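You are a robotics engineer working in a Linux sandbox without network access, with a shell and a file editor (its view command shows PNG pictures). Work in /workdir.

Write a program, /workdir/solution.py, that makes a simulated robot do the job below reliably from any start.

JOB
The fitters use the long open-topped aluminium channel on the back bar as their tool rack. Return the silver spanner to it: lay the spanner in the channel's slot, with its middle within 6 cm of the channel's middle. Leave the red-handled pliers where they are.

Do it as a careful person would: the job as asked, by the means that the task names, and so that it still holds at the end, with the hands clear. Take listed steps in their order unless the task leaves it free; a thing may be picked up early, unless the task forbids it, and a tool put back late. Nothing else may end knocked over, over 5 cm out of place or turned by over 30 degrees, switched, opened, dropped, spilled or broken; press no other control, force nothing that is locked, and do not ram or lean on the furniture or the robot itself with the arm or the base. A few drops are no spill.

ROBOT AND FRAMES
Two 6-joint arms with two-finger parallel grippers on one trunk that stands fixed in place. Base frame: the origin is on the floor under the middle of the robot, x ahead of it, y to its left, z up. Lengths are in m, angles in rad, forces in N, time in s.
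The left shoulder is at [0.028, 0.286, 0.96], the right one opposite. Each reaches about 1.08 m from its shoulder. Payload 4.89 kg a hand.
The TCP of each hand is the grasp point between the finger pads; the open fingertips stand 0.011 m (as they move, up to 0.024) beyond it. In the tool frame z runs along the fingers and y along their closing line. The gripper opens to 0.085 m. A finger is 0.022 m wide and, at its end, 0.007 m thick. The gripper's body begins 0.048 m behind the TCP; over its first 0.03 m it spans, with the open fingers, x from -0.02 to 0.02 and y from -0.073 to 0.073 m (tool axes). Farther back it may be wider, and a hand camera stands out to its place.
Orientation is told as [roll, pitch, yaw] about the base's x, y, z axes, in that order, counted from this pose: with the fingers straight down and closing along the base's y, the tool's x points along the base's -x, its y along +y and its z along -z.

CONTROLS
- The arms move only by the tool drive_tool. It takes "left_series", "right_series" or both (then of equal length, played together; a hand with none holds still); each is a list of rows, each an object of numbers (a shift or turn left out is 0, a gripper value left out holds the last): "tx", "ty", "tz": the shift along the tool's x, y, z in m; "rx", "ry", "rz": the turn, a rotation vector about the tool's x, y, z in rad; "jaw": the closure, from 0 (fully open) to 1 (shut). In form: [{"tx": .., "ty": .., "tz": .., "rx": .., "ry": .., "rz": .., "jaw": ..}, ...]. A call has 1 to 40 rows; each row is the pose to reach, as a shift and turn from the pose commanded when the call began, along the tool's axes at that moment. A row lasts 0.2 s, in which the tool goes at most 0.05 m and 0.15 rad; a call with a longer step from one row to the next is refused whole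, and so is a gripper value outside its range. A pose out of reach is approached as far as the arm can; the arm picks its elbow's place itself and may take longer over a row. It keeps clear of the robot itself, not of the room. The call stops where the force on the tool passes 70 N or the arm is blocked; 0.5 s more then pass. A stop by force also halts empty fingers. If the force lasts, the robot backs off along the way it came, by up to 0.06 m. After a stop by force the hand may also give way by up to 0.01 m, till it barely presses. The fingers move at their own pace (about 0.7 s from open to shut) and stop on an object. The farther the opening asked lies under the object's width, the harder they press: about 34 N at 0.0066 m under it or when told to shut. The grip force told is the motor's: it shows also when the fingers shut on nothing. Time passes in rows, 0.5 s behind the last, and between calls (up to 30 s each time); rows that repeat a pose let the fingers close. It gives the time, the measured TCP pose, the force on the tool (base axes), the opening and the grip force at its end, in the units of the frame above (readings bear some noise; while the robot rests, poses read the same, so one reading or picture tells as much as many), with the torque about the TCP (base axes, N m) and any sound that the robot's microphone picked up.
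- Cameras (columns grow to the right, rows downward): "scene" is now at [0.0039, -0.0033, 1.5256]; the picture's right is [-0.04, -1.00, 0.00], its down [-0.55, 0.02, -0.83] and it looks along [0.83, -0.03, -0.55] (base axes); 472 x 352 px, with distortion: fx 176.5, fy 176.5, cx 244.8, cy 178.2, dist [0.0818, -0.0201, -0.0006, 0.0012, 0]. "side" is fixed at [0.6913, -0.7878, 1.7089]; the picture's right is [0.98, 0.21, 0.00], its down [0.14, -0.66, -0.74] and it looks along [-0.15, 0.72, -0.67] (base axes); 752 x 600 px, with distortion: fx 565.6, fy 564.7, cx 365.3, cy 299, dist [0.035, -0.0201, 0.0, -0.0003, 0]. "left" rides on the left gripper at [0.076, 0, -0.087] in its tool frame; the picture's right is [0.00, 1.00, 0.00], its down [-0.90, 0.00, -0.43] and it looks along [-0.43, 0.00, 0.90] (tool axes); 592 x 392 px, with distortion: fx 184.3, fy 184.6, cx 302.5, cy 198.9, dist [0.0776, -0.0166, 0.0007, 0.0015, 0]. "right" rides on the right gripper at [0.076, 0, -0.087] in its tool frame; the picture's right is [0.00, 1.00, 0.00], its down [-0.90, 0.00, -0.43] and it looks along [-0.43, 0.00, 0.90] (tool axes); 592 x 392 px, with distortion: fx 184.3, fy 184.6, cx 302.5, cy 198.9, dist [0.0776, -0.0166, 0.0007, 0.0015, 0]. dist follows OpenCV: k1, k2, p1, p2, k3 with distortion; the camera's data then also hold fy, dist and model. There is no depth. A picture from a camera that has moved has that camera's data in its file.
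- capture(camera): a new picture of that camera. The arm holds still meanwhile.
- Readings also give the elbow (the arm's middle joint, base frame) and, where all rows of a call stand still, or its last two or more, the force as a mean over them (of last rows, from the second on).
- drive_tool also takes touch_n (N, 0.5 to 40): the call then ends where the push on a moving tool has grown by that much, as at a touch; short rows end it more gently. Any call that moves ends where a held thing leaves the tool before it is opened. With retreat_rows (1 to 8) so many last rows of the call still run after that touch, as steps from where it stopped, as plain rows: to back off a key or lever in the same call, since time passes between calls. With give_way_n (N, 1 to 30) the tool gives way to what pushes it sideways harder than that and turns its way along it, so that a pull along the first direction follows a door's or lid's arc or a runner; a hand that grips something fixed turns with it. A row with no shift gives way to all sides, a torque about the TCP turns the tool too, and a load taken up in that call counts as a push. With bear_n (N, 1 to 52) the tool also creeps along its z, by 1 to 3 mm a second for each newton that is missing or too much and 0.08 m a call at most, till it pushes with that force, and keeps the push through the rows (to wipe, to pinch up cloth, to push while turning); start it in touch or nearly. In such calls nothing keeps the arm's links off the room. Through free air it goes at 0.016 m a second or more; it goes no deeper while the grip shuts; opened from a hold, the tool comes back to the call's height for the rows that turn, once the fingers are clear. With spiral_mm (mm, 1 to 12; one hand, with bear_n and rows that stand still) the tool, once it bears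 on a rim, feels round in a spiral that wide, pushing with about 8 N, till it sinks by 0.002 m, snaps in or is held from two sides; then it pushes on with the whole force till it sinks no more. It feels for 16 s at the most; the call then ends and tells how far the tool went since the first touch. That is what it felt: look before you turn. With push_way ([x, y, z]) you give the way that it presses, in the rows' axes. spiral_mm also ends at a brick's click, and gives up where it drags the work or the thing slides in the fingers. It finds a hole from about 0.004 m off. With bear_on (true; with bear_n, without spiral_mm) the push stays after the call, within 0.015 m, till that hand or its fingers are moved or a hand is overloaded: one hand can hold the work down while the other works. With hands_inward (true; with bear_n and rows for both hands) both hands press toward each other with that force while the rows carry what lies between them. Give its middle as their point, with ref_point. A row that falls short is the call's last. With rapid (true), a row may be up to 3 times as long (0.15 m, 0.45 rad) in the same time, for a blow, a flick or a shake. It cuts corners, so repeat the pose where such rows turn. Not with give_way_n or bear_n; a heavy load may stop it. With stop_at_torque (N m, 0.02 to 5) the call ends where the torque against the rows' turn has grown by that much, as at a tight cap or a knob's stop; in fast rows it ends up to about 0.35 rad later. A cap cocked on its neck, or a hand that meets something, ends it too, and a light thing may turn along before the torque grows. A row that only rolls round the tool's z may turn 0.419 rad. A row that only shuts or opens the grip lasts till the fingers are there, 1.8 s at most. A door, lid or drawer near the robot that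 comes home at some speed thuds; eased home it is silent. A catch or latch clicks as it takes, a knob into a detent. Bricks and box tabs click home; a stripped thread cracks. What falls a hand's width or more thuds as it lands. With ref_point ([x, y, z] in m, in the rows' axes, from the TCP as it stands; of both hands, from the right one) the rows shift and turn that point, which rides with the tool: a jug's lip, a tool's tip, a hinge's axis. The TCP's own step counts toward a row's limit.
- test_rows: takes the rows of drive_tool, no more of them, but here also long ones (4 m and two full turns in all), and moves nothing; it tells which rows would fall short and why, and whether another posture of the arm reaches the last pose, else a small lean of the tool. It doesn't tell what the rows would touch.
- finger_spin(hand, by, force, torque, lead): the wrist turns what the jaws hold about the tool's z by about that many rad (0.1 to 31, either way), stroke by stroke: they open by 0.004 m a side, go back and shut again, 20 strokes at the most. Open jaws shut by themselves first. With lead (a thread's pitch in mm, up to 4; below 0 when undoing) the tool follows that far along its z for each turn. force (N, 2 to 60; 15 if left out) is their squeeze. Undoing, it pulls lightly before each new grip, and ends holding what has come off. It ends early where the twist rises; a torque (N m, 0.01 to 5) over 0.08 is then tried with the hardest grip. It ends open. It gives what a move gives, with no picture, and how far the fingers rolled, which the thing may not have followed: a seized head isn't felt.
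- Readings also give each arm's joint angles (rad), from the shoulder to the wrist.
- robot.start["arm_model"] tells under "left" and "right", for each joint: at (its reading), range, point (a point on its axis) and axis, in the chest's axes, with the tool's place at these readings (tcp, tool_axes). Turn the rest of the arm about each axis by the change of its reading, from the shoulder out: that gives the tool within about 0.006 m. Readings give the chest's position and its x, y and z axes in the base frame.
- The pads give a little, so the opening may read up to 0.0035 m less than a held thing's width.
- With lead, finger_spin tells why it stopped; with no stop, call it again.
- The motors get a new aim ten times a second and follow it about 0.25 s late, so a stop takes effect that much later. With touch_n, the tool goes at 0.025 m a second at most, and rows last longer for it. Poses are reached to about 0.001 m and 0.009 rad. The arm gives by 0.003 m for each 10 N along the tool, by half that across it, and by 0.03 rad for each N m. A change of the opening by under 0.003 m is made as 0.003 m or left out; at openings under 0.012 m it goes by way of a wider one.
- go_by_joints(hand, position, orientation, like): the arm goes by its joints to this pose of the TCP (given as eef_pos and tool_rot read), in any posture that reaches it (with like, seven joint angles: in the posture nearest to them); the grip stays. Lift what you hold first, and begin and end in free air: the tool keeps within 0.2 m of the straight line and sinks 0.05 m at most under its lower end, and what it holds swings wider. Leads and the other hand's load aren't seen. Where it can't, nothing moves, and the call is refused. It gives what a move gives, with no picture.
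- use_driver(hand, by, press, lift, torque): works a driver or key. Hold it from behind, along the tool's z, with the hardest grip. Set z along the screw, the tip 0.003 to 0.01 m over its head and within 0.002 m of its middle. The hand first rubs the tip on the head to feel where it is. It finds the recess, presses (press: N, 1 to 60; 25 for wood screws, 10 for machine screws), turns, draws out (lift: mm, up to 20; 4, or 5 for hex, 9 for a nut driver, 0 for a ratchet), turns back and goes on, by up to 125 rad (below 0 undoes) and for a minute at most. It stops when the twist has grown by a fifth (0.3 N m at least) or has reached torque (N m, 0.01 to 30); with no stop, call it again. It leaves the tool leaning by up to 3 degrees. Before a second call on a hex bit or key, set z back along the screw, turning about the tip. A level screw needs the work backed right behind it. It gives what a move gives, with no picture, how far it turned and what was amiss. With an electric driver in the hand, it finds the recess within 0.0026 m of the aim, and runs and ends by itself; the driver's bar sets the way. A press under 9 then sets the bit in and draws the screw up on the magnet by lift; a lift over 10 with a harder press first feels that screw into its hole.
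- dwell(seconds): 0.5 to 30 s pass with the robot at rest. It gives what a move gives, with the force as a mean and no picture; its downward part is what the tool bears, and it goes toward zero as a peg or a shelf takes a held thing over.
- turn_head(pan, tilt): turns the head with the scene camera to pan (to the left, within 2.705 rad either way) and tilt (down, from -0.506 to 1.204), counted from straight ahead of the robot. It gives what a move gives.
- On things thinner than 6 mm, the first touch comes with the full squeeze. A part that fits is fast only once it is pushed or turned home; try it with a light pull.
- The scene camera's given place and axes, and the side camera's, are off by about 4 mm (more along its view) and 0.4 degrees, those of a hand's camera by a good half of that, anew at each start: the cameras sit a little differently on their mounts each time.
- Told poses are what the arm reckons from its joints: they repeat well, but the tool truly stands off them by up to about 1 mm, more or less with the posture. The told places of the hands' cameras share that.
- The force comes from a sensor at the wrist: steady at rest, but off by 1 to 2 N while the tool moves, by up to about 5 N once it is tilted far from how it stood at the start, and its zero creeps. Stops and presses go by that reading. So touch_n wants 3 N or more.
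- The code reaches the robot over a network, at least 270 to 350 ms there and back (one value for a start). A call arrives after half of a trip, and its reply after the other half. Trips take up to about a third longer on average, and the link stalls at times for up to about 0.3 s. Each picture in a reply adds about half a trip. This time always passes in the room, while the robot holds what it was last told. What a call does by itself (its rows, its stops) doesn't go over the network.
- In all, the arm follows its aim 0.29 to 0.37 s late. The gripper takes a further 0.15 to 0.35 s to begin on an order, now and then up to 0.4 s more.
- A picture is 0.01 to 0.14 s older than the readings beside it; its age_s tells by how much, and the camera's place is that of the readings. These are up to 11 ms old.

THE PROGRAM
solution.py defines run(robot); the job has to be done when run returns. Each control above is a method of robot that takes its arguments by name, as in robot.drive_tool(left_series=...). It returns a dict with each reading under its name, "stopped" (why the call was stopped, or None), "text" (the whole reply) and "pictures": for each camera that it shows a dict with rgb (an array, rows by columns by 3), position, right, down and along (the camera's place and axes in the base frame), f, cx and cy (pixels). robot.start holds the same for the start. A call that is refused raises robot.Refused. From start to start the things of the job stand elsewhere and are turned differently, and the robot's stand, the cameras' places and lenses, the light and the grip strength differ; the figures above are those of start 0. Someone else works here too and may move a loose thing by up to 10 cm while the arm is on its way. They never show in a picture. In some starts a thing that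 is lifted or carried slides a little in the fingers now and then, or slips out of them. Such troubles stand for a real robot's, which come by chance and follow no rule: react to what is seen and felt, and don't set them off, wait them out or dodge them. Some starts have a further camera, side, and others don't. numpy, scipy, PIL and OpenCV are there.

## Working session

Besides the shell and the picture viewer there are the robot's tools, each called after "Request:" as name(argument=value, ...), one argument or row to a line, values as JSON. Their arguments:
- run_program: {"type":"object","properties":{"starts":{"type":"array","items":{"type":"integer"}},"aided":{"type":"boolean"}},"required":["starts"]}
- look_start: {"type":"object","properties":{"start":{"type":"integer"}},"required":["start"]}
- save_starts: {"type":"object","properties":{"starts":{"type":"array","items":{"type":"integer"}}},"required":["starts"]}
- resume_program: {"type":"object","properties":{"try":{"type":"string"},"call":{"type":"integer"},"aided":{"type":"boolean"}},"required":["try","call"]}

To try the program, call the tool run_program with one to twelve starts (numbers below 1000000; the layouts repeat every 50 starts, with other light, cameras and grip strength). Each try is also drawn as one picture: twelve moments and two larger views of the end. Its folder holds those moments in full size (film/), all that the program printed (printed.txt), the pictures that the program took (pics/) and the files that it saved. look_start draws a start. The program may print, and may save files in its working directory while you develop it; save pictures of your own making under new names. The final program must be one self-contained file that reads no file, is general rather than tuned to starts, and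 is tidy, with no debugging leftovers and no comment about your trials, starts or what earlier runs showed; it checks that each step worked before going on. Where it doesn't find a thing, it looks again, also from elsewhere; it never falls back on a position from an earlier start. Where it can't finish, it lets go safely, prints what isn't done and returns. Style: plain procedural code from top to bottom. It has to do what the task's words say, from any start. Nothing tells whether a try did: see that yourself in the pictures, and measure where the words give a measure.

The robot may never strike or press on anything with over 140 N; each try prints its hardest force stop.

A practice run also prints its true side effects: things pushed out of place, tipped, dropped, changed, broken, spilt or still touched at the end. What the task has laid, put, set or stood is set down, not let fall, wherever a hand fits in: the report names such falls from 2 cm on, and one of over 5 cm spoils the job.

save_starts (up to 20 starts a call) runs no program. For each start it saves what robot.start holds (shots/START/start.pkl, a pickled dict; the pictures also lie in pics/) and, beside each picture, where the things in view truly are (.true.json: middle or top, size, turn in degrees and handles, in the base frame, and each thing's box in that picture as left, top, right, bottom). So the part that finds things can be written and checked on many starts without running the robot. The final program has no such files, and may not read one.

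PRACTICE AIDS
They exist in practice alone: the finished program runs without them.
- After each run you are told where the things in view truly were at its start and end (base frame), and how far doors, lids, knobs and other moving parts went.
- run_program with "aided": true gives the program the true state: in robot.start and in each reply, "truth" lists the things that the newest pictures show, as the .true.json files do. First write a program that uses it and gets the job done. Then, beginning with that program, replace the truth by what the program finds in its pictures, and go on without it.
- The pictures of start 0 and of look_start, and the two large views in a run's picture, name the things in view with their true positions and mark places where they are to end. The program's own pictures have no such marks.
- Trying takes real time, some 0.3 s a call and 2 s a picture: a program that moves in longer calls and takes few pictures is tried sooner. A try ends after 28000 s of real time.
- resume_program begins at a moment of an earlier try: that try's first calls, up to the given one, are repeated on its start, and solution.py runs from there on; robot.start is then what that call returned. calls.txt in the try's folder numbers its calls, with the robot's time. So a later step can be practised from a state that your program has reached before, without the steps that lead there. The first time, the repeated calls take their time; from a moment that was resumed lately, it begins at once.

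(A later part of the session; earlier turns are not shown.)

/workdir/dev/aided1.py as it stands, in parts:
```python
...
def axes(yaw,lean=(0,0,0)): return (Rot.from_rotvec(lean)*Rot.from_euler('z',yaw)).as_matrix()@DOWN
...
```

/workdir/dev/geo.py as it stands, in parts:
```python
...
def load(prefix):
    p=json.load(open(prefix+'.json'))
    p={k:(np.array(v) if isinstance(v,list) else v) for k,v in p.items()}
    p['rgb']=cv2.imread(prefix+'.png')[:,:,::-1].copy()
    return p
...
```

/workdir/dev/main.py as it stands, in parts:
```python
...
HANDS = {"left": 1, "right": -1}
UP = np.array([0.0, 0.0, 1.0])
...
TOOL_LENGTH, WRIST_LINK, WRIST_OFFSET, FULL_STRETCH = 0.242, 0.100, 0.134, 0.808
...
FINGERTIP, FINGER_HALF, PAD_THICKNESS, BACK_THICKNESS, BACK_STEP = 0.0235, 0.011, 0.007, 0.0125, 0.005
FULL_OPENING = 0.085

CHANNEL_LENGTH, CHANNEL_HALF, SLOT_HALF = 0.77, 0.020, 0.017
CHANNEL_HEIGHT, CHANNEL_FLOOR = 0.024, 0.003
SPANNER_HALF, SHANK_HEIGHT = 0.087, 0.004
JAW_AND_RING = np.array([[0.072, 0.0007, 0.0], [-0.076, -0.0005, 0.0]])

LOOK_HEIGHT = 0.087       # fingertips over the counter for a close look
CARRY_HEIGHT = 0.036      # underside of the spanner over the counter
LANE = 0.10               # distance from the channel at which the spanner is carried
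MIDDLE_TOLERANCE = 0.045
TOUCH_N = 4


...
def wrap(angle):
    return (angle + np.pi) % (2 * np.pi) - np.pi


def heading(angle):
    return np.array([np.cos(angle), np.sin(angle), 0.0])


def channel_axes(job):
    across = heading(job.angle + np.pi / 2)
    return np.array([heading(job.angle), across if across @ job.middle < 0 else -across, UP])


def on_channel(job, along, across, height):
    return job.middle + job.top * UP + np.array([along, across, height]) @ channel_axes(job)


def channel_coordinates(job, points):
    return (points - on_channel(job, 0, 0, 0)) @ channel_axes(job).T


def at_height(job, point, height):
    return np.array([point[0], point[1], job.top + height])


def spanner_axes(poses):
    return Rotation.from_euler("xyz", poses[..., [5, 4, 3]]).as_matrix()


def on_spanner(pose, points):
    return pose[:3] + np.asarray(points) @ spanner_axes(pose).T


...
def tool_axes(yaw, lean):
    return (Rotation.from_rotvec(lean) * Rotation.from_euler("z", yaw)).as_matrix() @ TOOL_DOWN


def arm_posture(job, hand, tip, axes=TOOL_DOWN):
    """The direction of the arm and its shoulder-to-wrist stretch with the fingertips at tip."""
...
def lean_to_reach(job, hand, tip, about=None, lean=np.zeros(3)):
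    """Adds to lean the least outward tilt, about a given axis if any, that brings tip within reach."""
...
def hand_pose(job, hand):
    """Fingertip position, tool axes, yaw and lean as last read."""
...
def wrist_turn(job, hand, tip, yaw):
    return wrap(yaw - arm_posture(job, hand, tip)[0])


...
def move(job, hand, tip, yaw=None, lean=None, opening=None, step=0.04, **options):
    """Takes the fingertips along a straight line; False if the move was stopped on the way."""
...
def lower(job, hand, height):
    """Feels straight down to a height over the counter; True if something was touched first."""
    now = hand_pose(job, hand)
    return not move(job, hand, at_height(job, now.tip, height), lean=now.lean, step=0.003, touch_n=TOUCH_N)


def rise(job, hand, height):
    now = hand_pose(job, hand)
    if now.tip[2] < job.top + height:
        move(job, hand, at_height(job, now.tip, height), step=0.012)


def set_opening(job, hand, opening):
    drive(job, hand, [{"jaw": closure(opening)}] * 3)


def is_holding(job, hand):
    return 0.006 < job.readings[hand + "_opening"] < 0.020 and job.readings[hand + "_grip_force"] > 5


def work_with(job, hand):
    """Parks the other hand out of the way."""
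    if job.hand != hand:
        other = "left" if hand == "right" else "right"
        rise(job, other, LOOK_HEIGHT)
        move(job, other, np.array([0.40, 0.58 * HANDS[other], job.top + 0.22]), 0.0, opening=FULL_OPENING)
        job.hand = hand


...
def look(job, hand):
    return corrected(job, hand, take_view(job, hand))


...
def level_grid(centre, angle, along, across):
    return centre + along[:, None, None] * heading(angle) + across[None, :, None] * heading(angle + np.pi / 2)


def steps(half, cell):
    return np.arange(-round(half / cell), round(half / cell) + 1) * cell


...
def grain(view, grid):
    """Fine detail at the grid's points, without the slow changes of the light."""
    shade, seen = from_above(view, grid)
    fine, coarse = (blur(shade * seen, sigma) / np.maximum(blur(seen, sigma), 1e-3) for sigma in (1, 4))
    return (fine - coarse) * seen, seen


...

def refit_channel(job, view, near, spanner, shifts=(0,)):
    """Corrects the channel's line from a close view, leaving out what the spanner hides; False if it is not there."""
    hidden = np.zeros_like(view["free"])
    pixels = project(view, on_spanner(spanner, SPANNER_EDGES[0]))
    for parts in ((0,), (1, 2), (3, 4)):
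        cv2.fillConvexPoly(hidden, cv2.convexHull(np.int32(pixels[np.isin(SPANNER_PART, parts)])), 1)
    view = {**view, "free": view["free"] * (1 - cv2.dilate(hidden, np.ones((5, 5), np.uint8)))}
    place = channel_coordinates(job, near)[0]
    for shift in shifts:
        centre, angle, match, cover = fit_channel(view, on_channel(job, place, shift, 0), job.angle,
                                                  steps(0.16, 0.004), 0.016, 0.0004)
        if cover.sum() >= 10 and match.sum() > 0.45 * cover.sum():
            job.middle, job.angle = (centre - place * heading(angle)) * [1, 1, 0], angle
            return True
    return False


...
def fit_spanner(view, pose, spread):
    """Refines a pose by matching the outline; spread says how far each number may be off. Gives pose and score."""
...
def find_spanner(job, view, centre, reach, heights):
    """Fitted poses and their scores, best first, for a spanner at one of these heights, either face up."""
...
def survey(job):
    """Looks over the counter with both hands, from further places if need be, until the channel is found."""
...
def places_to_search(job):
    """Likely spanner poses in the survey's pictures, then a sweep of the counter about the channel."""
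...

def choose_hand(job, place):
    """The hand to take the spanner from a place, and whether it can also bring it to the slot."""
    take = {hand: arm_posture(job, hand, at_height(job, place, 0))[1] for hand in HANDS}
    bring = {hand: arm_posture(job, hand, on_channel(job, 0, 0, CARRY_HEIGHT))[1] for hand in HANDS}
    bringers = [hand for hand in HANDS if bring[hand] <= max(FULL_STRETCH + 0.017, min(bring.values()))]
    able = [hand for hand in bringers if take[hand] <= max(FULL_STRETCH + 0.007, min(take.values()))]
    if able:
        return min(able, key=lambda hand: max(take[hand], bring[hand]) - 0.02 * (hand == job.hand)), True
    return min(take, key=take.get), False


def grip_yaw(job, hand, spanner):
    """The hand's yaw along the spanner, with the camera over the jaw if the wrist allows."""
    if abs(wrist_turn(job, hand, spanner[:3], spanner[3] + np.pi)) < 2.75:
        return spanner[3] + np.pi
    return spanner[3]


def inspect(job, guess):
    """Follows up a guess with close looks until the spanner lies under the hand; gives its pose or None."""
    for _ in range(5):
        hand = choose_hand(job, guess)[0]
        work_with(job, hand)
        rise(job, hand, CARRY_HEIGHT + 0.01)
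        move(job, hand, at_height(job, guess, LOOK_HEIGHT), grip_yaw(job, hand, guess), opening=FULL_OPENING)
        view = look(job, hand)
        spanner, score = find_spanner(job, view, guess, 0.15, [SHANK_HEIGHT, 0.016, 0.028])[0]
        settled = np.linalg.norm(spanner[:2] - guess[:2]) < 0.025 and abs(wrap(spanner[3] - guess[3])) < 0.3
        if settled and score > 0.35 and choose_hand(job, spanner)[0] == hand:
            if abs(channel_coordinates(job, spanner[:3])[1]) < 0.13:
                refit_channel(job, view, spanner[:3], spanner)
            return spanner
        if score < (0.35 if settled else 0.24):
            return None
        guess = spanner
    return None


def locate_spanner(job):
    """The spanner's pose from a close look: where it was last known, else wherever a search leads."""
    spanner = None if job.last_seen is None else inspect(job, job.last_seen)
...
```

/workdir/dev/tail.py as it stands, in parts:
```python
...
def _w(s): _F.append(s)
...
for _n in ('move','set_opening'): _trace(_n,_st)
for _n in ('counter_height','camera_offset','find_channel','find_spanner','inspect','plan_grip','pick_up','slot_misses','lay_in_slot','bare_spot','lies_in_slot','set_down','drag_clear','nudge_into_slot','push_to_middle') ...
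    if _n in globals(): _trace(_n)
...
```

View /workdir/runs/006_start6/film.png

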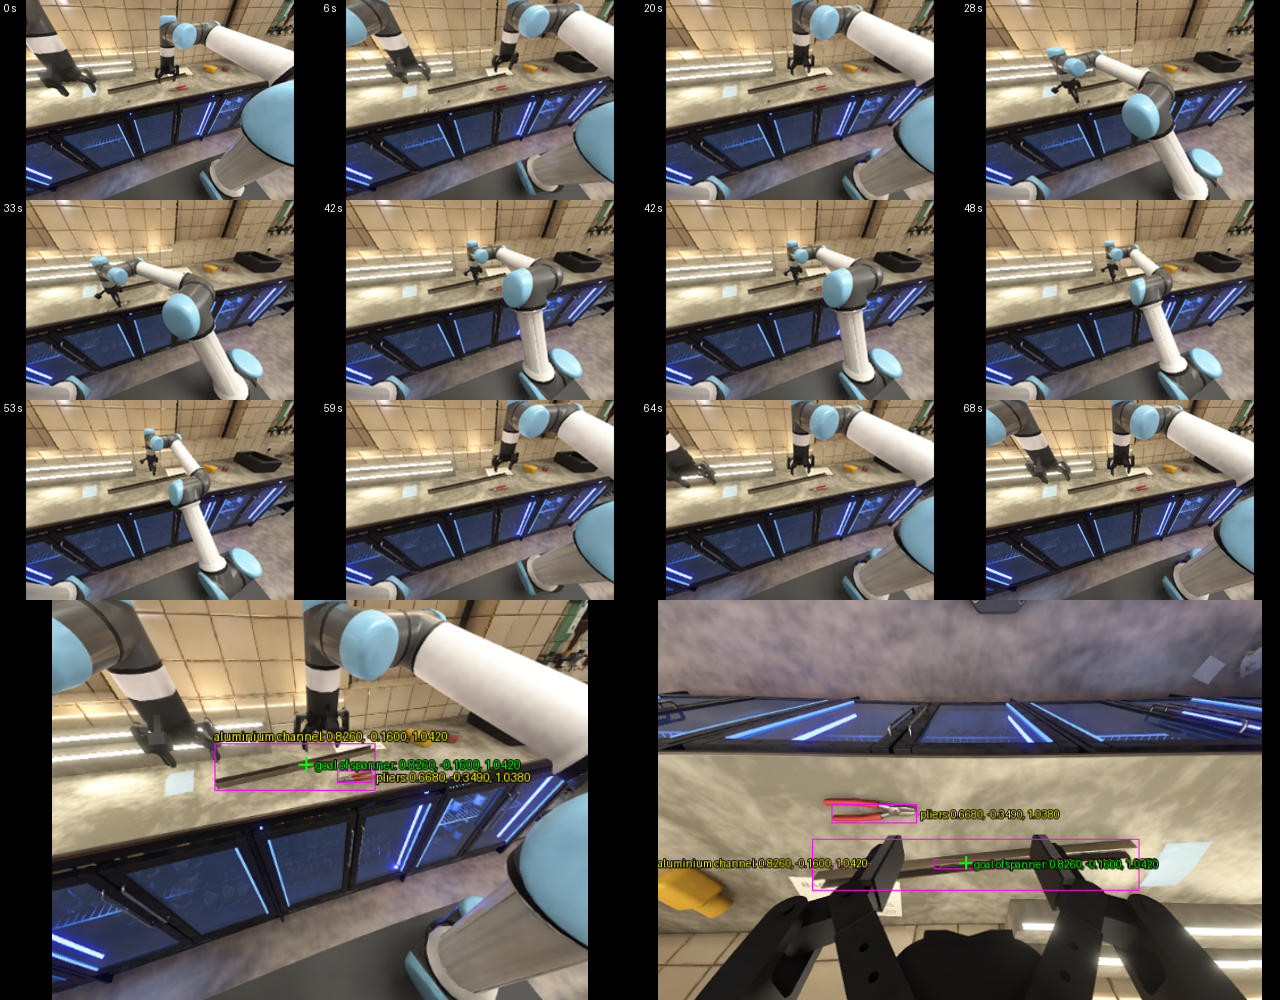

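```bash
cd /workdir && cp dev/main.py dev/main_v1.py && python3 - <<'EOF'
src=open('dev/main.py').read()
head=src[:src.index('def choose_hand(job, place):')]
tail='''def choose_hand(job, place):
    """The hand to take the spanner from a place, and whether it can also bring it to the slot."""
    take = {hand: arm_posture(job, hand, at_height(job, place, 0))[1] for hand in HANDS}
    bring = {hand: arm_posture(job, hand, on_channel(job, 0, 0, CARRY_HEIGHT))[1] for hand in HANDS}
    bringers = [hand for hand in HANDS if bring[hand] <= max(FULL_STRETCH + 0.017, min(bring.values()))]
    able = [hand for hand in bringers if take[hand] <= max(FULL_STRETCH + 0.007, min(take.values()))]
    if able:
        return min(able, key=lambda hand: (hand != job.hand, max(take[hand], bring[hand]))), True
    return min(take, key=take.get), False


def grip_yaw(job, hand, spanner):
    """The hand's yaw along the spanner, with the camera over the jaw if the wrist allows."""
    if abs(wrist_turn(job, hand, spanner[:3], spanner[3] + np.pi)) < 2.75:
        return spanner[3] + np.pi
    return spanner[3]


def inspect(job, guess):
    """Follows up a guess with close looks until the spanner lies under the hand; gives its pose or None."""
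    for _ in range(5):
        hand = choose_hand(job, guess)[0]
        work_with(job, hand)
        rise(job, hand, CARRY_HEIGHT)
        move(job, hand, at_height(job, guess, LOOK_HEIGHT), grip_yaw(job, hand, guess), opening=FULL_OPENING)
        view = look(job, hand)
        spanner, score = find_spanner(job, view, guess, 0.15, [SHANK_HEIGHT, 0.016, 0.028])[0]
        settled = np.linalg.norm(spanner[:2] - guess[:2]) < 0.025 and abs(wrap(spanner[3] - guess[3])) < 0.3
        if settled and score > 0.35 and choose_hand(job, spanner)[0] == hand:
            if abs(channel_coordinates(job, spanner[:3])[1]) < 0.13:
                refit_channel(job, view, spanner)
            return spanner
        if score < (0.35 if settled else 0.24):
            return None
        guess = spanner
    return None


def locate_spanner(job):
    """The spanner's pose from a close look: where it was last known, else wherever a search leads."""
    spanner = None if job.last_seen is None else inspect(job, job.last_seen)
    if spanner is None and (job.last_seen is None or survey(job)):
        for guess in places_to_search(job):
            spanner = inspect(job, guess)
            if spanner is not None:
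                break
    return spanner


def lies_in_slot(job, spanner):
    ends = channel_coordinates(job, on_spanner(spanner, JAW_AND_RING))
    return (np.abs(ends[:, :2]) < [CHANNEL_LENGTH / 2, 0.010]).all() and (ends[:, 2] < 0.017).all()


def channel_height_at(job, points):
    along, across, _ = np.abs(channel_coordinates(job, points)).T
    heights = np.select([across < SLOT_HALF - 0.002, across < CHANNEL_HALF + 0.002], [CHANNEL_FLOOR, CHANNEL_HEIGHT], 0)
    return heights * (along < CHANNEL_LENGTH / 2 + 0.015)


def plan_grip(job, spanner):
    """A place along the shank and an opening at which the fingers get down beside it, or None."""
    plans = []
    for place in steps(0.05, 0.005):
        point = on_spanner(spanner, [place, 0, 0])
        for opening in (GRIP_OPENING, 0.021):
            floor = 0
            for thickness, relief in ((PAD_THICKNESS, 0), (BACK_THICKNESS, BACK_STEP)):
                footprint = level_grid(point, spanner[3], steps(FINGER_HALF, 0.001), steps(opening / 2 + thickness, 0.0005))
                floor = max(floor, channel_height_at(job, footprint.reshape(-1, 3)).max() - relief)
            shortfall = floor - max(point[2] - job.top - SHANK_HEIGHT, 0)
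            if shortfall < 0.005:
                plans.append((abs(place) - opening + 10 * max(shortfall, 0), place, opening))
    return min(plans)[1:] if plans else None


def drag(job, hand, spanner, shift):
    """Slides the spanner where the fingers cannot get round it, by pressing their shut tips on its shank."""
    _, across, height = channel_coordinates(job, spanner[:3])
    start = spanner[:3]
    if abs(across) > SLOT_HALF:
        start = start + np.sign(across) * max(CHANNEL_HALF + FINGER_HALF + 0.005 - abs(across), 0) * channel_axes(job)[1]
    yaw = min(job.angle - np.pi / 2, job.angle + np.pi / 2, key=lambda yaw: abs(wrist_turn(job, hand, start, yaw)))
    work_with(job, hand)
    move(job, hand, at_height(job, start, LOOK_HEIGHT), yaw, opening=0)
    move(job, hand, at_height(job, start, CARRY_HEIGHT), yaw, step=0.02)
    if lower(job, hand, 0):
        now = hand_pose(job, hand)
        if now.tip[2] - job.top < CHANNEL_HEIGHT - 0.003:
            move(job, hand, now.tip + shift, lean=now.lean, step=0.004, bear_n=DRAG_N)
            job.last_seen = spanner + np.r_[shift, 0, 0, 0]


def pick_up(job, hand, spanner, place, opening):
    """Grips the shank, checking up to the last that it lies between the fingers, and lifts it to carrying height."""
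    yaw = grip_yaw(job, hand, spanner)
    spread = [0.006, 0.006, 0.004, 0.05, 0.03, 0]
    point = on_spanner(spanner, [place, SHANK_OFFSET, 0])
    for _ in range(3):
        move(job, hand, point + (CARRY_HEIGHT - SHANK_HEIGHT) * UP, yaw, opening=opening, step=0.02)
        spanner, score = fit_spanner(look(job, hand), spanner, spread)
        if score < 0.3:
            return False
        yaw += wrap(2 * (spanner[3] - yaw)) / 2
        point = on_spanner(spanner, [place, SHANK_OFFSET, 0])
        now = hand_pose(job, hand)
        if (np.abs((point - now.tip) @ now.axes)[:2] < [0.008, 0.003]).all():
            break

    shank = on_spanner(spanner, np.outer(steps(SPANNER_HALF, 0.002), [1, 0, 0]))
    on_counter = not channel_height_at(job, shank).any()
    move(job, hand, point + 0.025 * UP, yaw, lean_to_reach(job, hand, point), step=0.01, touch_n=TOUCH_N)
    touched = lower(job, hand, -0.014 if on_counter else point[2] - job.top - 0.007)
    now = hand_pose(job, hand)
    spanner, score = fit_spanner(look(job, hand), spanner, spread)
    off_centre = (on_spanner(spanner, [place, SHANK_OFFSET, 0]) - now.tip) @ now.axes[:, 1]
    if score < 0.28 or abs(off_centre) > opening / 2 - 0.004:
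        return False

    set_opening(job, hand, 0)
    if not is_holding(job, hand):
        set_opening(job, hand, opening)
        return False
    lift = CARRY_HEIGHT + SHANK_HEIGHT - (shank[:, 2].min() - job.top)
    if on_counter and touched:
        job.top, lift, spanner[4] = now.tip[2], CARRY_HEIGHT, 0
    spanner[:3] += now.tip + SHANK_HEIGHT * UP - on_spanner(spanner, [place, SHANK_OFFSET, 0])
    note_grip(job, hand, spanner)
    move(job, hand, now.tip + lift * UP, step=0.01)
    return is_holding(job, hand)


def note_grip(job, hand, spanner):
    now = hand_pose(job, hand)
    job.grip = SimpleNamespace(middle=(spanner[:3] - now.tip) @ now.axes, axes=now.axes.T @ spanner_axes(spanner))


def held_pose(job, hand):
    """The pose of the spanner as it last sat in the fingers."""
    now = hand_pose(job, hand)
    angles = Rotation.from_matrix(now.axes @ job.grip.axes).as_euler("xyz")
    return np.r_[now.tip + now.axes @ job.grip.middle, angles[::-1]]


def see_held(job, hand, view):
    """Measures how the spanner sits in the fingers; None if it is not seen there."""
    view = {**view, "free": np.ones_like(view["free"])}
    expected = held_pose(job, hand)
    spanner, score = fit_spanner(view, expected, [0.005, 0.005, 0.004, 0.03, 0.06, 0])
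    if score < 0.4:
        guesses = [expected + np.r_[slide * heading(expected[3]), 0, pitch, 0]
                   for slide in (-0.015, 0, 0.015) for pitch in (-0.2, 0, 0.2)]
        fits = [fit_spanner(view, guess, [0.008, 0.008, 0.005, 0.03, 0.12, 0]) for guess in guesses]
        spanner, score = max(fits + [(spanner, score)], key=lambda fit: fit[1])
    if score < 0.3:
        return None
    # One camera cannot tell a slight tilt from a change of distance, so only a clear tilt is believed.
    if abs(spanner[4] - expected[4]) < 0.13:
        spanner[[2, 4]] = expected[[2, 4]]
    spanner = fit_spanner(view, spanner, [0.003, 0.003, 0.003, 0.015, 0, 0])[0]
    note_grip(job, hand, spanner)
    return spanner


def carry(job, hand, goal, step):
    """Brings the spanner, level and parallel to the channel, over a point; False if it slipped out."""
    axis = job.grip.axes[:, 0] * np.sign(job.grip.axes[0, 0])
    now = hand_pose(job, hand)
    options = []
    for direction in (job.angle, job.angle + np.pi):
        yaw = direction + np.pi + np.arctan2(axis[1], axis[0])
        levelling = -np.arcsin(axis[2]) * heading(direction + np.pi / 2)
        lean = lean_to_reach(job, hand, at_height(job, goal, CARRY_HEIGHT), heading(job.angle), levelling)
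        tip = at_height(job, goal - tool_axes(yaw, lean) @ job.grip.middle, CARRY_HEIGHT)
        turn = wrist_turn(job, hand, tip, yaw)
        cost = abs(turn - wrist_turn(job, hand, now.tip, now.yaw)) + 10 * (abs(turn) > 2.85)
        options.append((cost, tip, yaw, lean))
    _, tip, yaw, lean = min(options, key=lambda option: option[0])
    move(job, hand, tip, yaw, lean, step=step)
    job.last_seen = held_pose(job, hand)
    return is_holding(job, hand)


def bare_spot(job):
    """A place beside the channel where the survey saw nothing lying and that both hands reach."""
    spots = []
    for across in (LANE, LANE + 0.05):
        for along in steps(0.4, 0.025):
            spot = on_channel(job, along, across, 0)
            grid = level_grid(spot, job.angle, steps(0.11, 0.003), steps(0.033, 0.003))
            details = [np.abs(detail).max() for detail, seen in (grain(view, grid) for view in job.views) if seen.all()]
            stretch = max(arm_posture(job, hand, spot + CARRY_HEIGHT * UP)[1] for hand in HANDS)
            clutter = max(np.median(details) - 0.1, 0) if details else 1
            spots.append((10 * clutter + 20 * max(stretch - FULL_STRETCH, 0) + abs(along) + across, spot))
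    return min(spots, key=lambda spot: spot[0])[1]


def let_go(job, hand):
    """Sets down whatever the hand still holds, right where it is."""
    if is_holding(job, hand):
        lower(job, hand, -0.01)
        set_opening(job, hand, GRIP_OPENING)


def slot_misses(job, hand):
    """How far the held spanner's jaw and ring are from the slot's centre line, both seen in one picture."""
    view = look(job, hand)
    spanner = see_held(job, hand, view)
    if spanner is None or not refit_channel(job, view, spanner):
        return None
    return np.abs(channel_coordinates(job, on_spanner(spanner, JAW_AND_RING))[:, 1])


def lay_in_slot(job, hand):
    """Carries the spanner to the slot, lines it up by sight and lets go once it is inside; else keeps hold of it."""
    if not carry(job, hand, on_channel(job, 0, LANE, 0), 0.025):
        return
    view = look(job, hand)
    spanner = see_held(job, hand, view)
    askew = abs(job.grip.axes[2, 0]) > 0.17 or (np.abs(job.grip.middle + SHANK_HEIGHT * UP) > [0.025, 0.006, 0.008]).any()
    if spanner is None or askew or not refit_channel(job, view, spanner, sorted(steps(0.12, 0.02), key=abs)):
        return

    for attempt in range(8):
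        misses = slot_misses(job, hand) if carry(job, hand, on_channel(job, 0, 0, 0), 0.02) else None
        if misses is None:
            return
        if (misses > np.array([0.0010, 0.0020]) + 0.0003 * attempt).any():
            continue
        lower(job, hand, CHANNEL_HEIGHT - BACK_STEP - 0.006)
        misses = slot_misses(job, hand) if is_holding(job, hand) else None
        depth = CHANNEL_HEIGHT - (hand_pose(job, hand).tip[2] - job.top)
        if misses is not None and (misses < [0.0026, 0.005]).all() and depth > 0.0025:
            set_opening(job, hand, RELEASE_OPENING)
        rise(job, hand, CARRY_HEIGHT)
        if not is_holding(job, hand):
            return


def return_spanner(job):
    """Works until the spanner is seen in the middle of the slot. Gives None, or what is not done."""
    if not survey(job):
        return "the channel was not found"
    for _ in range(12):
        spanner = job.last_seen = locate_spanner(job)
        if spanner is None:
            return "the spanner was not found"
        hand = job.hand

        if lies_in_slot(job, spanner):
            if not survey(job):
                return "the spanner is in the slot, but its place there could not be checked"
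            along = channel_coordinates(job, spanner[:3])[0]
            if abs(along) < MIDDLE_TOLERANCE:
                print(f"Done: the spanner lies in the slot, {abs(along) * 100:.1f} cm from the channel's middle.")
                return None
            drag(job, hand, spanner, -along * heading(job.angle))
            continue

        grip = plan_grip(job, spanner)
        if grip is None:
            away = np.sign(channel_coordinates(job, spanner[:3])[1]) * channel_axes(job)[1]
            drag(job, hand, spanner, 0.04 * away)
        elif pick_up(job, hand, spanner, *grip):
            if choose_hand(job, spanner)[1]:
                lay_in_slot(job, hand)
            # Still held means out of this hand's reach or badly gripped: it is set down and taken afresh.
            if is_holding(job, hand) and carry(job, hand, bare_spot(job), 0.025):
                let_go(job, hand)
    return "the spanner could not be laid in the middle of the slot"


def run(robot):
    job = SimpleNamespace(robot=robot, readings=dict(robot.start), hand=None, top=None, calibration=None, views=[],
                          middle=None, angle=None, last_seen=None, grip=None)
    try:
        problem = return_spanner(job)
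    except robot.Refused as refusal:
        problem = f"the robot refused a step ({refusal})"
    if problem:
        print(f"Not done: {problem}.")
        if job.hand:
            let_go(job, job.hand)
            rise(job, job.hand, PARK_HEIGHT)
'''
head=head.replace("FULL_OPENING = 0.085\n","FULL_OPENING, GRIP_OPENING, RELEASE_OPENING = 0.085, 0.029, 0.0178\n")
head=head.replace("SPANNER_HALF, SHANK_HEIGHT = 0.087, 0.004\n","SPANNER_HALF, SHANK_HEIGHT, SHANK_OFFSET = 0.087, 0.004, -0.0006\n")
head=head.replace("LOOK_HEIGHT = 0.087       # fingertips over the counter for a close look\nCARRY_HEIGHT = 0.036      # underside of the spanner over the counter\n",
 "PARK_HEIGHT = 0.22        # fingertips over the counter when the hand is out of the way,\nLOOK_HEIGHT = 0.087       # for a close look,\nCARRY_HEIGHT = 0.036      # and while carrying\n")
head=head.replace("TOUCH_N = 4\n","TOUCH_N, DRAG_N = 4, 8\n")
head=head.replace("job.top + 0.22]","job.top + PARK_HEIGHT]")
head=head.replace("def refit_channel(job, view, near, spanner, shifts=(0,)):","def refit_channel(job, view, spanner, shifts=(0,)):").replace("place = channel_coordinates(job, near)[0]","place = channel_coordinates(job, spanner[:3])[0]")
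head=head.replace("    if now.tip[2] < job.top + height:\n","    if now.tip[2] < job.top + height - 0.003:\n")
open('dev/main.py','w').write(head+tail)
EOF
sed -i "s/'set_down','drag_clear','nudge_into_slot','push_to_middle'/'let_go','drag'/" dev/tail.py
cat > dev/sab.py <<'EOF'

# ---- development: puts the spanner in an awkward place first
CASES=__CASES__
_lay=lay_in_slot; _done=[]
def lay_in_slot(job,hand):
    if _done: return _lay(job,hand)
    _done.append(1)
    key=tuple(np.round(job.robot.start['left_eef_pos'],3))
    import zlib
    idx=KEYS.get(str([float(k) for k in key]),zlib.crc32(str(key).encode()))
    along,across,dyaw,height=CASES[idx%len(CASES)]
    print('CASE',along,across,dyaw,height)
    if not carry(job,hand,on_channel(job,0,LANE,0),0.025): return
    view=look(job,hand); sp=see_held(job,hand,view); refit_channel(job,view,sp)
    job.angle+=0
    goal=on_channel(job,along,across,0); a=job.angle
    job.angle+=dyaw
    ok=carry(job,hand,goal,0.02)
    job.angle=a
    if not ok: return
    if height is not None: lower(job,hand,height)
    set_opening(job,hand,0.019 if height is not None else 0.03)
    _w('SABOTAGED')
    rise(job,hand,CARRY_HEIGHT)
EOF
python3 - <<'EOF'
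import pickle,glob,numpy as np
K={}
for s in range(20):
    st=pickle.load(open(f'/workdir/shots/{s}/start.pkl','rb'))
    K[str([float(k) for k in np.round(st['left_eef_pos'],3)])]=s
print(K)
open('/workdir/dev/keys.py','w').write('KEYS='+repr(K)+'\n')
EOF
cat > dev/mk.sh <<'EOF'
#!/bin/bash
cd /workdir
if [ -z "$1" ]; then cat dev/main.py dev/tail.py > solution.py; else (cat dev/main.py dev/tail.py dev/keys.py; sed "s/__CASES__/$1/" dev/sab.py) > solution.py; fi
python3 -c "import solution"
EOF
chmod +x dev/mk.sh
dev/mk.sh "[(0,0.035,0,None),(0,0.022,0,None),(0.12,0,0,0.01),(0,0.018,0,None),(0,0.0,0.25,None),(0,0.027,0,None),(0,0.01,0,None),(0,0.03,0.2,None)]"
```

```text
{'[0.433, 0.193, 1.261]': 0, '[0.374, 0.101, 1.25]': 1, '[0.374, 0.105, 1.275]': 2, '[0.34, 0.188, 1.334]': 3, '[0.496, 0.418, 1.244]': 4, '[0.329, 0.206, 1.314]': 5, '[0.427, 0.206, 1.274]': 6, '[0.37, 0.117, 1.258]': 7, '[0.34, 0.187, 1.297]': 8, '[0.448, 0.157, 1.243]': 9, '[0.383, 0.063, 1.209]': 10, '[0.368, 0.3, 1.339]': 11, '[0.349, 0.169, 1.317]': 12, '[0.363, 0.136, 1.264]': 13, '[0.454, 0.329, 1.263]': 14, '[0.477, 0.294, 1.263]': 15, '[0.345, 0.177, 1.332]': 16, '[0.359, 0.147, 1.313]': 17, '[0.38, 0.077, 1.294]': 18, '[0.37, 0.117, 1.286]': 19}
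```

Request:
run_program(
  starts=[16,9,2,11,12,5,6,7],
  aided=true,
)

```text
start 16: the program ran to its end; ended at 116 s after 66 calls; force stops 0; side effects: none; picture: runs/007_start16/film.png
truly, at the start (base frame, m): spanner middle [0.545, 0.171, 1.034], turned -71.0 degrees; aluminium channel middle [0.675, -0.16, 1.042], turned 8.0 degrees; pliers middle [0.518, -0.349, 1.038], turned 90.0 degrees
truly, at the end (base frame, m): spanner middle [0.675, -0.153, 1.037], turned -81.0 degrees; aluminium channel middle [0.675, -0.16, 1.042], turned 8.0 degrees; pliers middle [0.518, -0.349, 1.038], turned 90.0 degrees; face mask middle [0.692, 0.363, 1.031], its own corners [[0.611, 0.302, 1.031], [0.783, 0.326, 1.031], [0.774, 0.42, 1.031], [0.602, 0.395, 1.032]], 100% lying open
CASE 0 0.035 0 None
Done: the spanner lies in the slot, 0.1 cm from the channel's middle.
pics 24 picks 3 slips 0 cpu 16

start 9: the program ran to its end; ended at 89 s after 53 calls; force stops 0; side effects: none; picture: runs/007_start9/film.png
truly, at the start (base frame, m): spanner middle [0.528, -0.069, 1.034], turned 81.0 degrees; aluminium channel middle [0.675, -0.11, 1.042], turned 8.0 degrees; pliers middle [0.518, -0.299, 1.038], turned 90.0 degrees; face mask middle [0.692, 0.413, 1.031], its own corners [[0.611, 0.352, 1.031], [0.783, 0.376, 1.031], [0.774, 0.47, 1.031], [0.602, 0.445, 1.032]], 100% lying open
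truly, at the end (base frame, m): spanner middle [0.676, -0.11, 1.037], turned 97.0 degrees; aluminium channel middle [0.675, -0.11, 1.042], turned 8.0 degrees; pliers middle [0.518, -0.299, 1.038], turned 90.0 degrees; face mask middle [0.692, 0.413, 1.031], its own corners [[0.611, 0.352, 1.031], [0.783, 0.376, 1.031], [0.774, 0.47, 1.031], [0.602, 0.445, 1.032]], 100% lying open
CASE 0 0.022 0 None
Done: the spanner lies in the slot, 0.1 cm from the channel's middle.
pics 21 picks 2 slips 0 cpu 14

start 2: the program ran to its end; ended at 230 s after 128 calls; force stops 0; side effects: none; picture: runs/007_start2/film.png
truly, at the start (base frame, m): spanner middle [0.531, -0.058, 1.034], turned -92.0 degrees; aluminium channel middle [0.675, -0.06, 1.042], turned 8.0 degrees; pliers middle [0.518, -0.249, 1.038], turned 90.0 degrees; drawing sheet middle [0.85, -0.4, 1.03], its own corners [[0.93, -0.553, 1.03], [0.968, -0.275, 1.031], [0.77, -0.247, 1.031], [0.732, -0.525, 1.03]], 100% lying open
truly, at the end (base frame, m): spanner middle [0.59, 0.053, 1.037], turned -72.0 degrees; aluminium channel middle [0.628, -0.064, 1.042], turned 16.0 degrees; pliers middle [0.518, -0.249, 1.038], turned 90.0 degrees; face mask middle [0.692, 0.463, 1.031], its own corners [[0.611, 0.402, 1.031], [0.783, 0.426, 1.031], [0.774, 0.52, 1.031], [0.602, 0.495, 1.032]], 100% lying open
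CASE 0.12 0 0 0.01
Not done: the spanner could not be laid in the middle of the slot.
pics 37 picks 10 slips 0 cpu 25

start 11: the program ran to its end; ended at 90 s after 49 calls; force stops 0; side effects: none; picture: runs/007_start11/film.png
truly, at the start (base frame, m): spanner middle [0.472, 0.283, 1.034], turned -129.0 degrees; aluminium channel middle [0.675, -0.06, 1.042], turned 8.0 degrees; pliers middle [0.518, -0.249, 1.038], turned 90.0 degrees
truly, at the end (base frame, m): spanner middle [0.676, -0.057, 1.037], turned -82.0 degrees; aluminium channel middle [0.675, -0.06, 1.042], turned 8.0 degrees; pliers middle [0.518, -0.249, 1.038], turned 90.0 degrees; face mask middle [0.692, 0.463, 1.031], its own corners [[0.611, 0.402, 1.031], [0.783, 0.426, 1.031], [0.774, 0.52, 1.031], [0.602, 0.495, 1.032]], 100% lying open
CASE 0 0.018 0 None
Done: the spanner lies in the slot, 0.2 cm from the channel's middle.
pics 19 picks 2 slips 0 cpu 14

start 12: the program ran to its end; ended at 101 s after 57 calls; force stops 0; side effects: none; picture: runs/007_start12/film.png
truly, at the start (base frame, m): spanner middle [0.533, 0.138, 1.034], turned 111.0 degrees; aluminium channel middle [0.725, -0.16, 1.042], turned 8.0 degrees; pliers middle [0.568, -0.349, 1.038], turned 90.0 degrees
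truly, at the end (base frame, m): spanner middle [0.724, -0.16, 1.037], turned 99.0 degrees; aluminium channel middle [0.725, -0.16, 1.042], turned 8.0 degrees; pliers middle [0.568, -0.349, 1.038], turned 90.0 degrees; face mask middle [0.742, 0.363, 1.031], its own corners [[0.661, 0.302, 1.031], [0.833, 0.326, 1.031], [0.824, 0.42, 1.031], [0.652, 0.395, 1.032]], 100% lying open
CASE 0 0.0 0.25 None
Done: the spanner lies in the slot, 0.1 cm from the channel's middle.
pics 23 picks 3 slips 0 cpu 17

start 5: the program ran to its end; ended at 98 s after 57 calls; force stops 0; side effects: none; picture: runs/007_start5/film.png
truly, at the start (base frame, m): spanner middle [0.496, 0.273, 1.034], turned -173.0 degrees; aluminium channel middle [0.675, -0.06, 1.042], turned 8.0 degrees; pliers middle [0.518, -0.249, 1.038], turned 90.0 degrees
truly, at the end (base frame, m): spanner middle [0.675, -0.056, 1.037], turned 98.0 degrees; aluminium channel middle [0.675, -0.06, 1.042], turned 8.0 degrees; pliers middle [0.518, -0.249, 1.038], turned 90.0 degrees; face mask middle [0.692, 0.463, 1.031], its own corners [[0.611, 0.402, 1.031], [0.783, 0.426, 1.031], [0.774, 0.52, 1.031], [0.602, 0.495, 1.032]], 100% lying open
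CASE 0 0.027 0 None
Done: the spanner lies in the slot, 0.0 cm from the channel's middle.
pics 23 picks 3 slips 0 cpu 16

start 6: the program ran to its end; ended at 63 s after 32 calls; force stops 0; side effects: none; picture: runs/007_start6/film.png
truly, at the start (base frame, m): spanner middle [0.583, 0.139, 1.034], turned 110.0 degrees; aluminium channel middle [0.825, -0.16, 1.042], turned 8.0 degrees; pliers middle [0.668, -0.349, 1.038], turned 90.0 degrees
truly, at the end (base frame, m): spanner middle [0.827, -0.154, 1.037], turned 100.0 degrees; aluminium channel middle [0.825, -0.16, 1.042], turned 8.0 degrees; pliers middle [0.668, -0.349, 1.038], turned 90.0 degrees
CASE 0 0.01 0 None
Done: the spanner lies in the slot, 0.3 cm from the channel's middle.
pics 13 picks 1 slips 0 cpu 12

start 7: the program ran to its end; ended at 113 s after 64 calls; force stops 0; side effects: none; picture: runs/007_start7/film.png
truly, at the start (base frame, m): spanner middle [0.675, 0.162, 1.034], turned 82.0 degrees; aluminium channel middle [0.875, -0.21, 1.042], turned 8.0 degrees
truly, at the end (base frame, m): spanner middle [0.875, -0.208, 1.037], turned 99.0 degrees; aluminium channel middle [0.875, -0.21, 1.042], turned 8.0 degrees; pliers middle [0.718, -0.399, 1.038], turned 90.0 degrees
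CASE 0 0.03 0.2 None
Done: the spanner lies in the slot, 0.1 cm from the channel's middle.
pics 24 picks 3 slips 0 cpu 17
```

```bash
cd /workdir && grep -n "" runs/007_start2/trace.txt | sed -n '/SABOT/,$p' | grep -v "find_spanner\|^.*inspect" | cut -c1-185 | head -70
```

```text
42:SABOTAGED
43:move(right, [0.6598 0.0613 1.0668]) -> True | t 47.5 tip [0.6599 0.0613 1.0669] open 0.0187 F [0.0, 0.1, -0.3] 
44:move(right, [0.6615 0.0615 1.1178], 1.6980) -> True | t 49.5 tip [0.6616 0.062  1.1175] open 0.0847 F [-0.6, 0.5, -0.5] 
45:PIC 8 right TRUE [0.658, 0.063, 1.037] -80.0 tilt 1
47:refit_channel([ 0.6599  0.0605  1.0453  4.8656 -0.0582  0.    ]) -> True [ 0.6777 -0.0576  0.    ] 98.14 top 1.0308
49:lies_in_slot([ 0.6599  0.0605  1.0453  4.8656 -0.0582  0.    ]) -> False 
50:plan_grip([ 0.6599  0.0605  1.0453  4.8656 -0.0582  0.    ]) -> None 
51:move(right, [0.6599 0.0605 1.1178], 0.1420) -> True | t 54.7 tip [0.6606 0.0603 1.1176] open 0.0 F [-0.3, 0.2, -0.1] 
52:move(right, [0.6599 0.0605 1.0668], 0.1420) -> True | t 56.4 tip [0.6596 0.0602 1.0671] open 0.0 F [-0.1, 0.1, 0.1] 
53:move(right, [0.6596 0.0602 1.0308]) -> False | t 59.6 tip [0.659  0.0605 1.0408] open 0.0 F [-0.3, -0.3, 1.6] stopped in row 12 (right hand): the force on the tool changed by as much
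54:move(right, [0.6194 0.0549 1.0408]) -> True | t 62.8 tip [0.6221 0.0548 1.0406] open 0.0 F [4.7, 0.9, 7.6] 
55:drag(right, [ 0.6599  0.0605  1.0453  4.8656 -0.0582  0.    ], [-0.0396 -0.0057  0.    ]) -> None 
56:move(right, [0.6221 0.0548 1.0668]) -> True | t 64.4 tip [0.6198 0.0545 1.063 ] open 0.0 F [0.0, 0.3, -0.2] 
57:move(right, [0.6203 0.0548 1.1178], 8.0072) -> True | t 68.2 tip [0.6207 0.055  1.118 ] open 0.0853 F [-0.3, 0.2, -0.3] 
58:PIC 9 right TRUE [0.621, 0.057, 1.037] -77.0 tilt 1
60:refit_channel([ 0.6224  0.0555  1.0467  4.9192 -0.0702  0.    ]) -> False [ 0.6777 -0.0576  0.    ] 98.14 top 1.0308
62:lies_in_slot([ 0.6224  0.0555  1.0467  4.9192 -0.0702  0.    ]) -> False 
63:plan_grip([ 0.6224  0.0555  1.0467  4.9192 -0.0702  0.    ]) -> None 
64:move(right, [0.6224 0.0555 1.1178], 0.1420) -> True | t 73.5 tip [0.6225 0.0555 1.1177] open 0.0 F [-0.2, -0.4, -0.3] 
65:move(right, [0.6224 0.0555 1.0668], 0.1420) -> True | t 75.1 tip [0.6227 0.0556 1.0667] open 0.0 F [-0.6, 0.3, 0.0] 
66:move(right, [0.6227 0.0556 1.0308]) -> False | t 78.1 tip [0.6227 0.0555 1.0406] open 0.0 F [-0.6, 0.2, 1.3] stopped in row 11 (right hand): the force on the tool changed by as much 
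67:move(right, [0.5831 0.0499 1.0406]) -> True | t 81.3 tip [0.5846 0.0498 1.0408] open 0.0 F [4.3, -0.5, 7.5] 
68:drag(right, [ 0.6224  0.0555  1.0467  4.9192 -0.0702  0.    ], [-0.0396 -0.0057  0.    ]) -> None 
69:move(right, [0.5846 0.0498 1.0668]) -> True | t 82.8 tip [0.5828 0.0495 1.0627] open 0.0 F [-0.3, 0.2, -0.2] 
70:move(right, [0.5828 0.0498 1.1178], 8.0608) -> True | t 86.6 tip [0.5837 0.0507 1.1178] open 0.0853 F [-0.6, 0.4, -0.3] 
71:PIC 10 right TRUE [0.583, 0.051, 1.037] -71.0 tilt 1
73:refit_channel([ 0.5843  0.0495  1.0444  5.0242 -0.044   0.    ]) -> False [ 0.6777 -0.0576  0.    ] 98.14 top 1.0308
75:lies_in_slot([ 0.5843  0.0495  1.0444  5.0242 -0.044   0.    ]) -> False 
76:plan_grip([ 0.5843  0.0495  1.0444  5.0242 -0.044   0.    ]) -> (0.0000, 0.0290) 
77:move(right, [0.5837 0.0493 1.0764], 8.1658) -> True | t 89.7 tip [0.5829 0.049  1.0771] open 0.0292 F [-0.2, 0.0, -0.1] 
78:PIC 11 right TRUE [0.583, 0.051, 1.037] -71.0 tilt 1
79:move(right, [0.5847 0.0495 1.0681], 8.1633, [0. 0. 0.]) -> True | t 91.6 tip [0.5846 0.0492 1.0672] open 0.0292 F [-0.7, 0.1, -0.1] 
80:move(right, [0.5846 0.0492 1.0168]) -> False | t 93.8 tip [0.5854 0.0495 1.0554] open 0.0292 F [-0.6, 0.5, 1.3] stopped in row 7 (right hand): the force on the tool changed by as muc
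81:PIC 12 right TRUE [0.583, 0.051, 1.037] -71.0 tilt 1
82:set_opening(right, 0) -> None | t 96.6 tip [0.5853 0.0495 1.0555] open 0.0 F [-0.2, 0.1, 0.2] 
83:set_opening(right, 0.0290) -> None | t 98.5 tip [0.5853 0.0495 1.0555] open 0.0289 F [-0.7, 0.6, 0.2] 
84:pick_up(right, [ 0.5843  0.0495  1.0444  5.0242 -0.044   0.    ], 0.0000, 0.0290) -> False 
85:move(right, [0.5853 0.0495 1.0668]) -> True | t 99.7 tip [0.5855 0.0492 1.0662] open 0.0289 F [-0.6, 0.5, -0.3] 
86:move(right, [0.5843 0.0495 1.1178], 8.1658) -> True | t 101.7 tip [0.5838 0.0496 1.1181] open 0.0847 F [-0.4, 0.3, -0.4] 
87:PIC 13 right TRUE [0.583, 0.051, 1.037] -71.0 tilt 1
89:refit_channel([ 0.5849  0.0496  1.0456  5.0261 -0.0583  0.    ]) -> False [ 0.6777 -0.0576  0.    ] 98.14 top 1.0308
91:lies_in_slot([ 0.5849  0.0496  1.0456  5.0261 -0.0583  0.    ]) -> False 
92:plan_grip([ 0.5849  0.0496  1.0456  5.0261 -0.0583  0.    ]) -> (0.0000, 0.0290) 
93:move(right, [0.5843 0.0494 1.0776], 8.1677) -> True | t 105.4 tip [0.5843 0.0496 1.0776] open 0.0289 F [-0.4, 0.5, 0.5] 
94:PIC 14 right TRUE [0.583, 0.051, 1.037] -71.0 tilt 1
95:move(right, [0.5842 0.0496 1.07  ], 8.1706, [0. 0. 0.]) -> True | t 107.3 tip [0.5842 0.0487 1.07  ] open 0.0289 F [-0.5, 0.3, 0.4] 
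96:move(right, [0.5842 0.0487 1.0168]) -> False | t 109.6 tip [0.5841 0.049  1.0552] open 0.0289 F [-0.5, 0.2, 1.0] stopped in row 7 (right hand): the force on the tool changed by as mu
97:PIC 15 right TRUE [0.583, 0.051, 1.037] -71.0 tilt 1
98:set_opening(right, 0) -> None | t 112.4 tip [0.5842 0.0491 1.0553] open 0.0 F [-0.8, 0.0, 0.0] 
99:set_opening(right, 0.0290) -> None | t 114.5 tip [0.5842 0.0491 1.0553] open 0.0289 F [-1.0, -0.2, 0.3] 
100:pick_up(right, [ 0.5849  0.0496  1.0456  5.0261 -0.0583  0.    ], 0.0000, 0.0290) -> False 
101:move(right, [0.5842 0.0491 1.0668]) -> True | t 115.7 tip [0.5839 0.0486 1.0661] open 0.0289 F [-0.5, 0.2, -0.4] 
102:move(right, [0.5849 0.0496 1.1178], 8.1677) -> True | t 117.7 tip [0.5849 0.0501 1.1179] open 0.0847 F [-0.7, 0.4, -0.7] 
103:PIC 16 right TRUE [0.584, 0.052, 1.037] -72.0 tilt 1
105:refit_channel([ 0.5855  0.0501  1.0461  5.0233 -0.0583  0.    ]) -> False [ 0.6777 -0.0576  0.    ] 98.14 top 1.0308
107:lies_in_slot([ 0.5855  0.0501  1.0461  5.0233 -0.0583  0.    ]) -> False 
108:plan_grip([ 0.5855  0.0501  1.0461  5.0233 -0.0583  0.    ]) -> (0.0000, 0.0290) 
109:move(right, [0.5849 0.0499 1.0781], 8.1649) -> True | t 121.2 tip [0.5848 0.0499 1.0784] open 0.0289 F [-0.4, 0.5, 0.4] 
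110:PIC 17 right TRUE [0.584, 0.052, 1.037] -72.0 tilt 1
111:move(right, [0.585  0.0497 1.0687], 8.1623, [0. 0. 0.]) -> True | t 123.1 tip [0.5846 0.0503 1.0684] open 0.0289 F [-0.2, 0.5, 0.2] 
112:move(right, [0.5846 0.0503 1.0168]) -> False | t 125.5 tip [0.5847 0.0502 1.0551] open 0.0289 F [-0.7, 0.2, 1.0] stopped in row 7 (right hand): the force on the tool changed by as m
113:PIC 18 right TRUE [0.584, 0.052, 1.037] -72.0 tilt 1
114:set_opening(right, 0) -> None | t 128.0 tip [0.5848 0.0502 1.0552] open 0.0 F [-0.6, 0.2, 0.4] 
115:set_opening(right, 0.0290) -> None | t 130.0 tip [0.5848 0.0502 1.0553] open 0.0289 F [-0.5, 0.3, 0.1] 
116:pick_up(right, [ 0.5855  0.0501  1.0461  5.0233 -0.0583  0.    ], 0.0000, 0.0290) -> False 
117:move(right, [0.5848 0.0502 1.0668]) -> True | t 131.2 tip [0.585  0.0499 1.0663] open 0.0289 F [-0.2, 0.3, -0.4] 
118:move(right, [0.5855 0.0501 1.1178], 8.1649) -> True | t 132.5 tip [0.5857 0.0501 1.1175] open 0.0853 F [-0.4, 0.6, -0.3] 
119:PIC 19 right TRUE [0.584, 0.052, 1.037] -72.0 tilt 1
121:refit_channel([ 0.5858  0.0499  1.0445  5.0231 -0.0435  0.    ]) -> False [ 0.6777 -0.0576  0.    ] 98.14 top 1.0308
123:lies_in_slot([ 0.5858  0.0499  1.0445  5.0231 -0.0435  0.    ]) -> False 
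```

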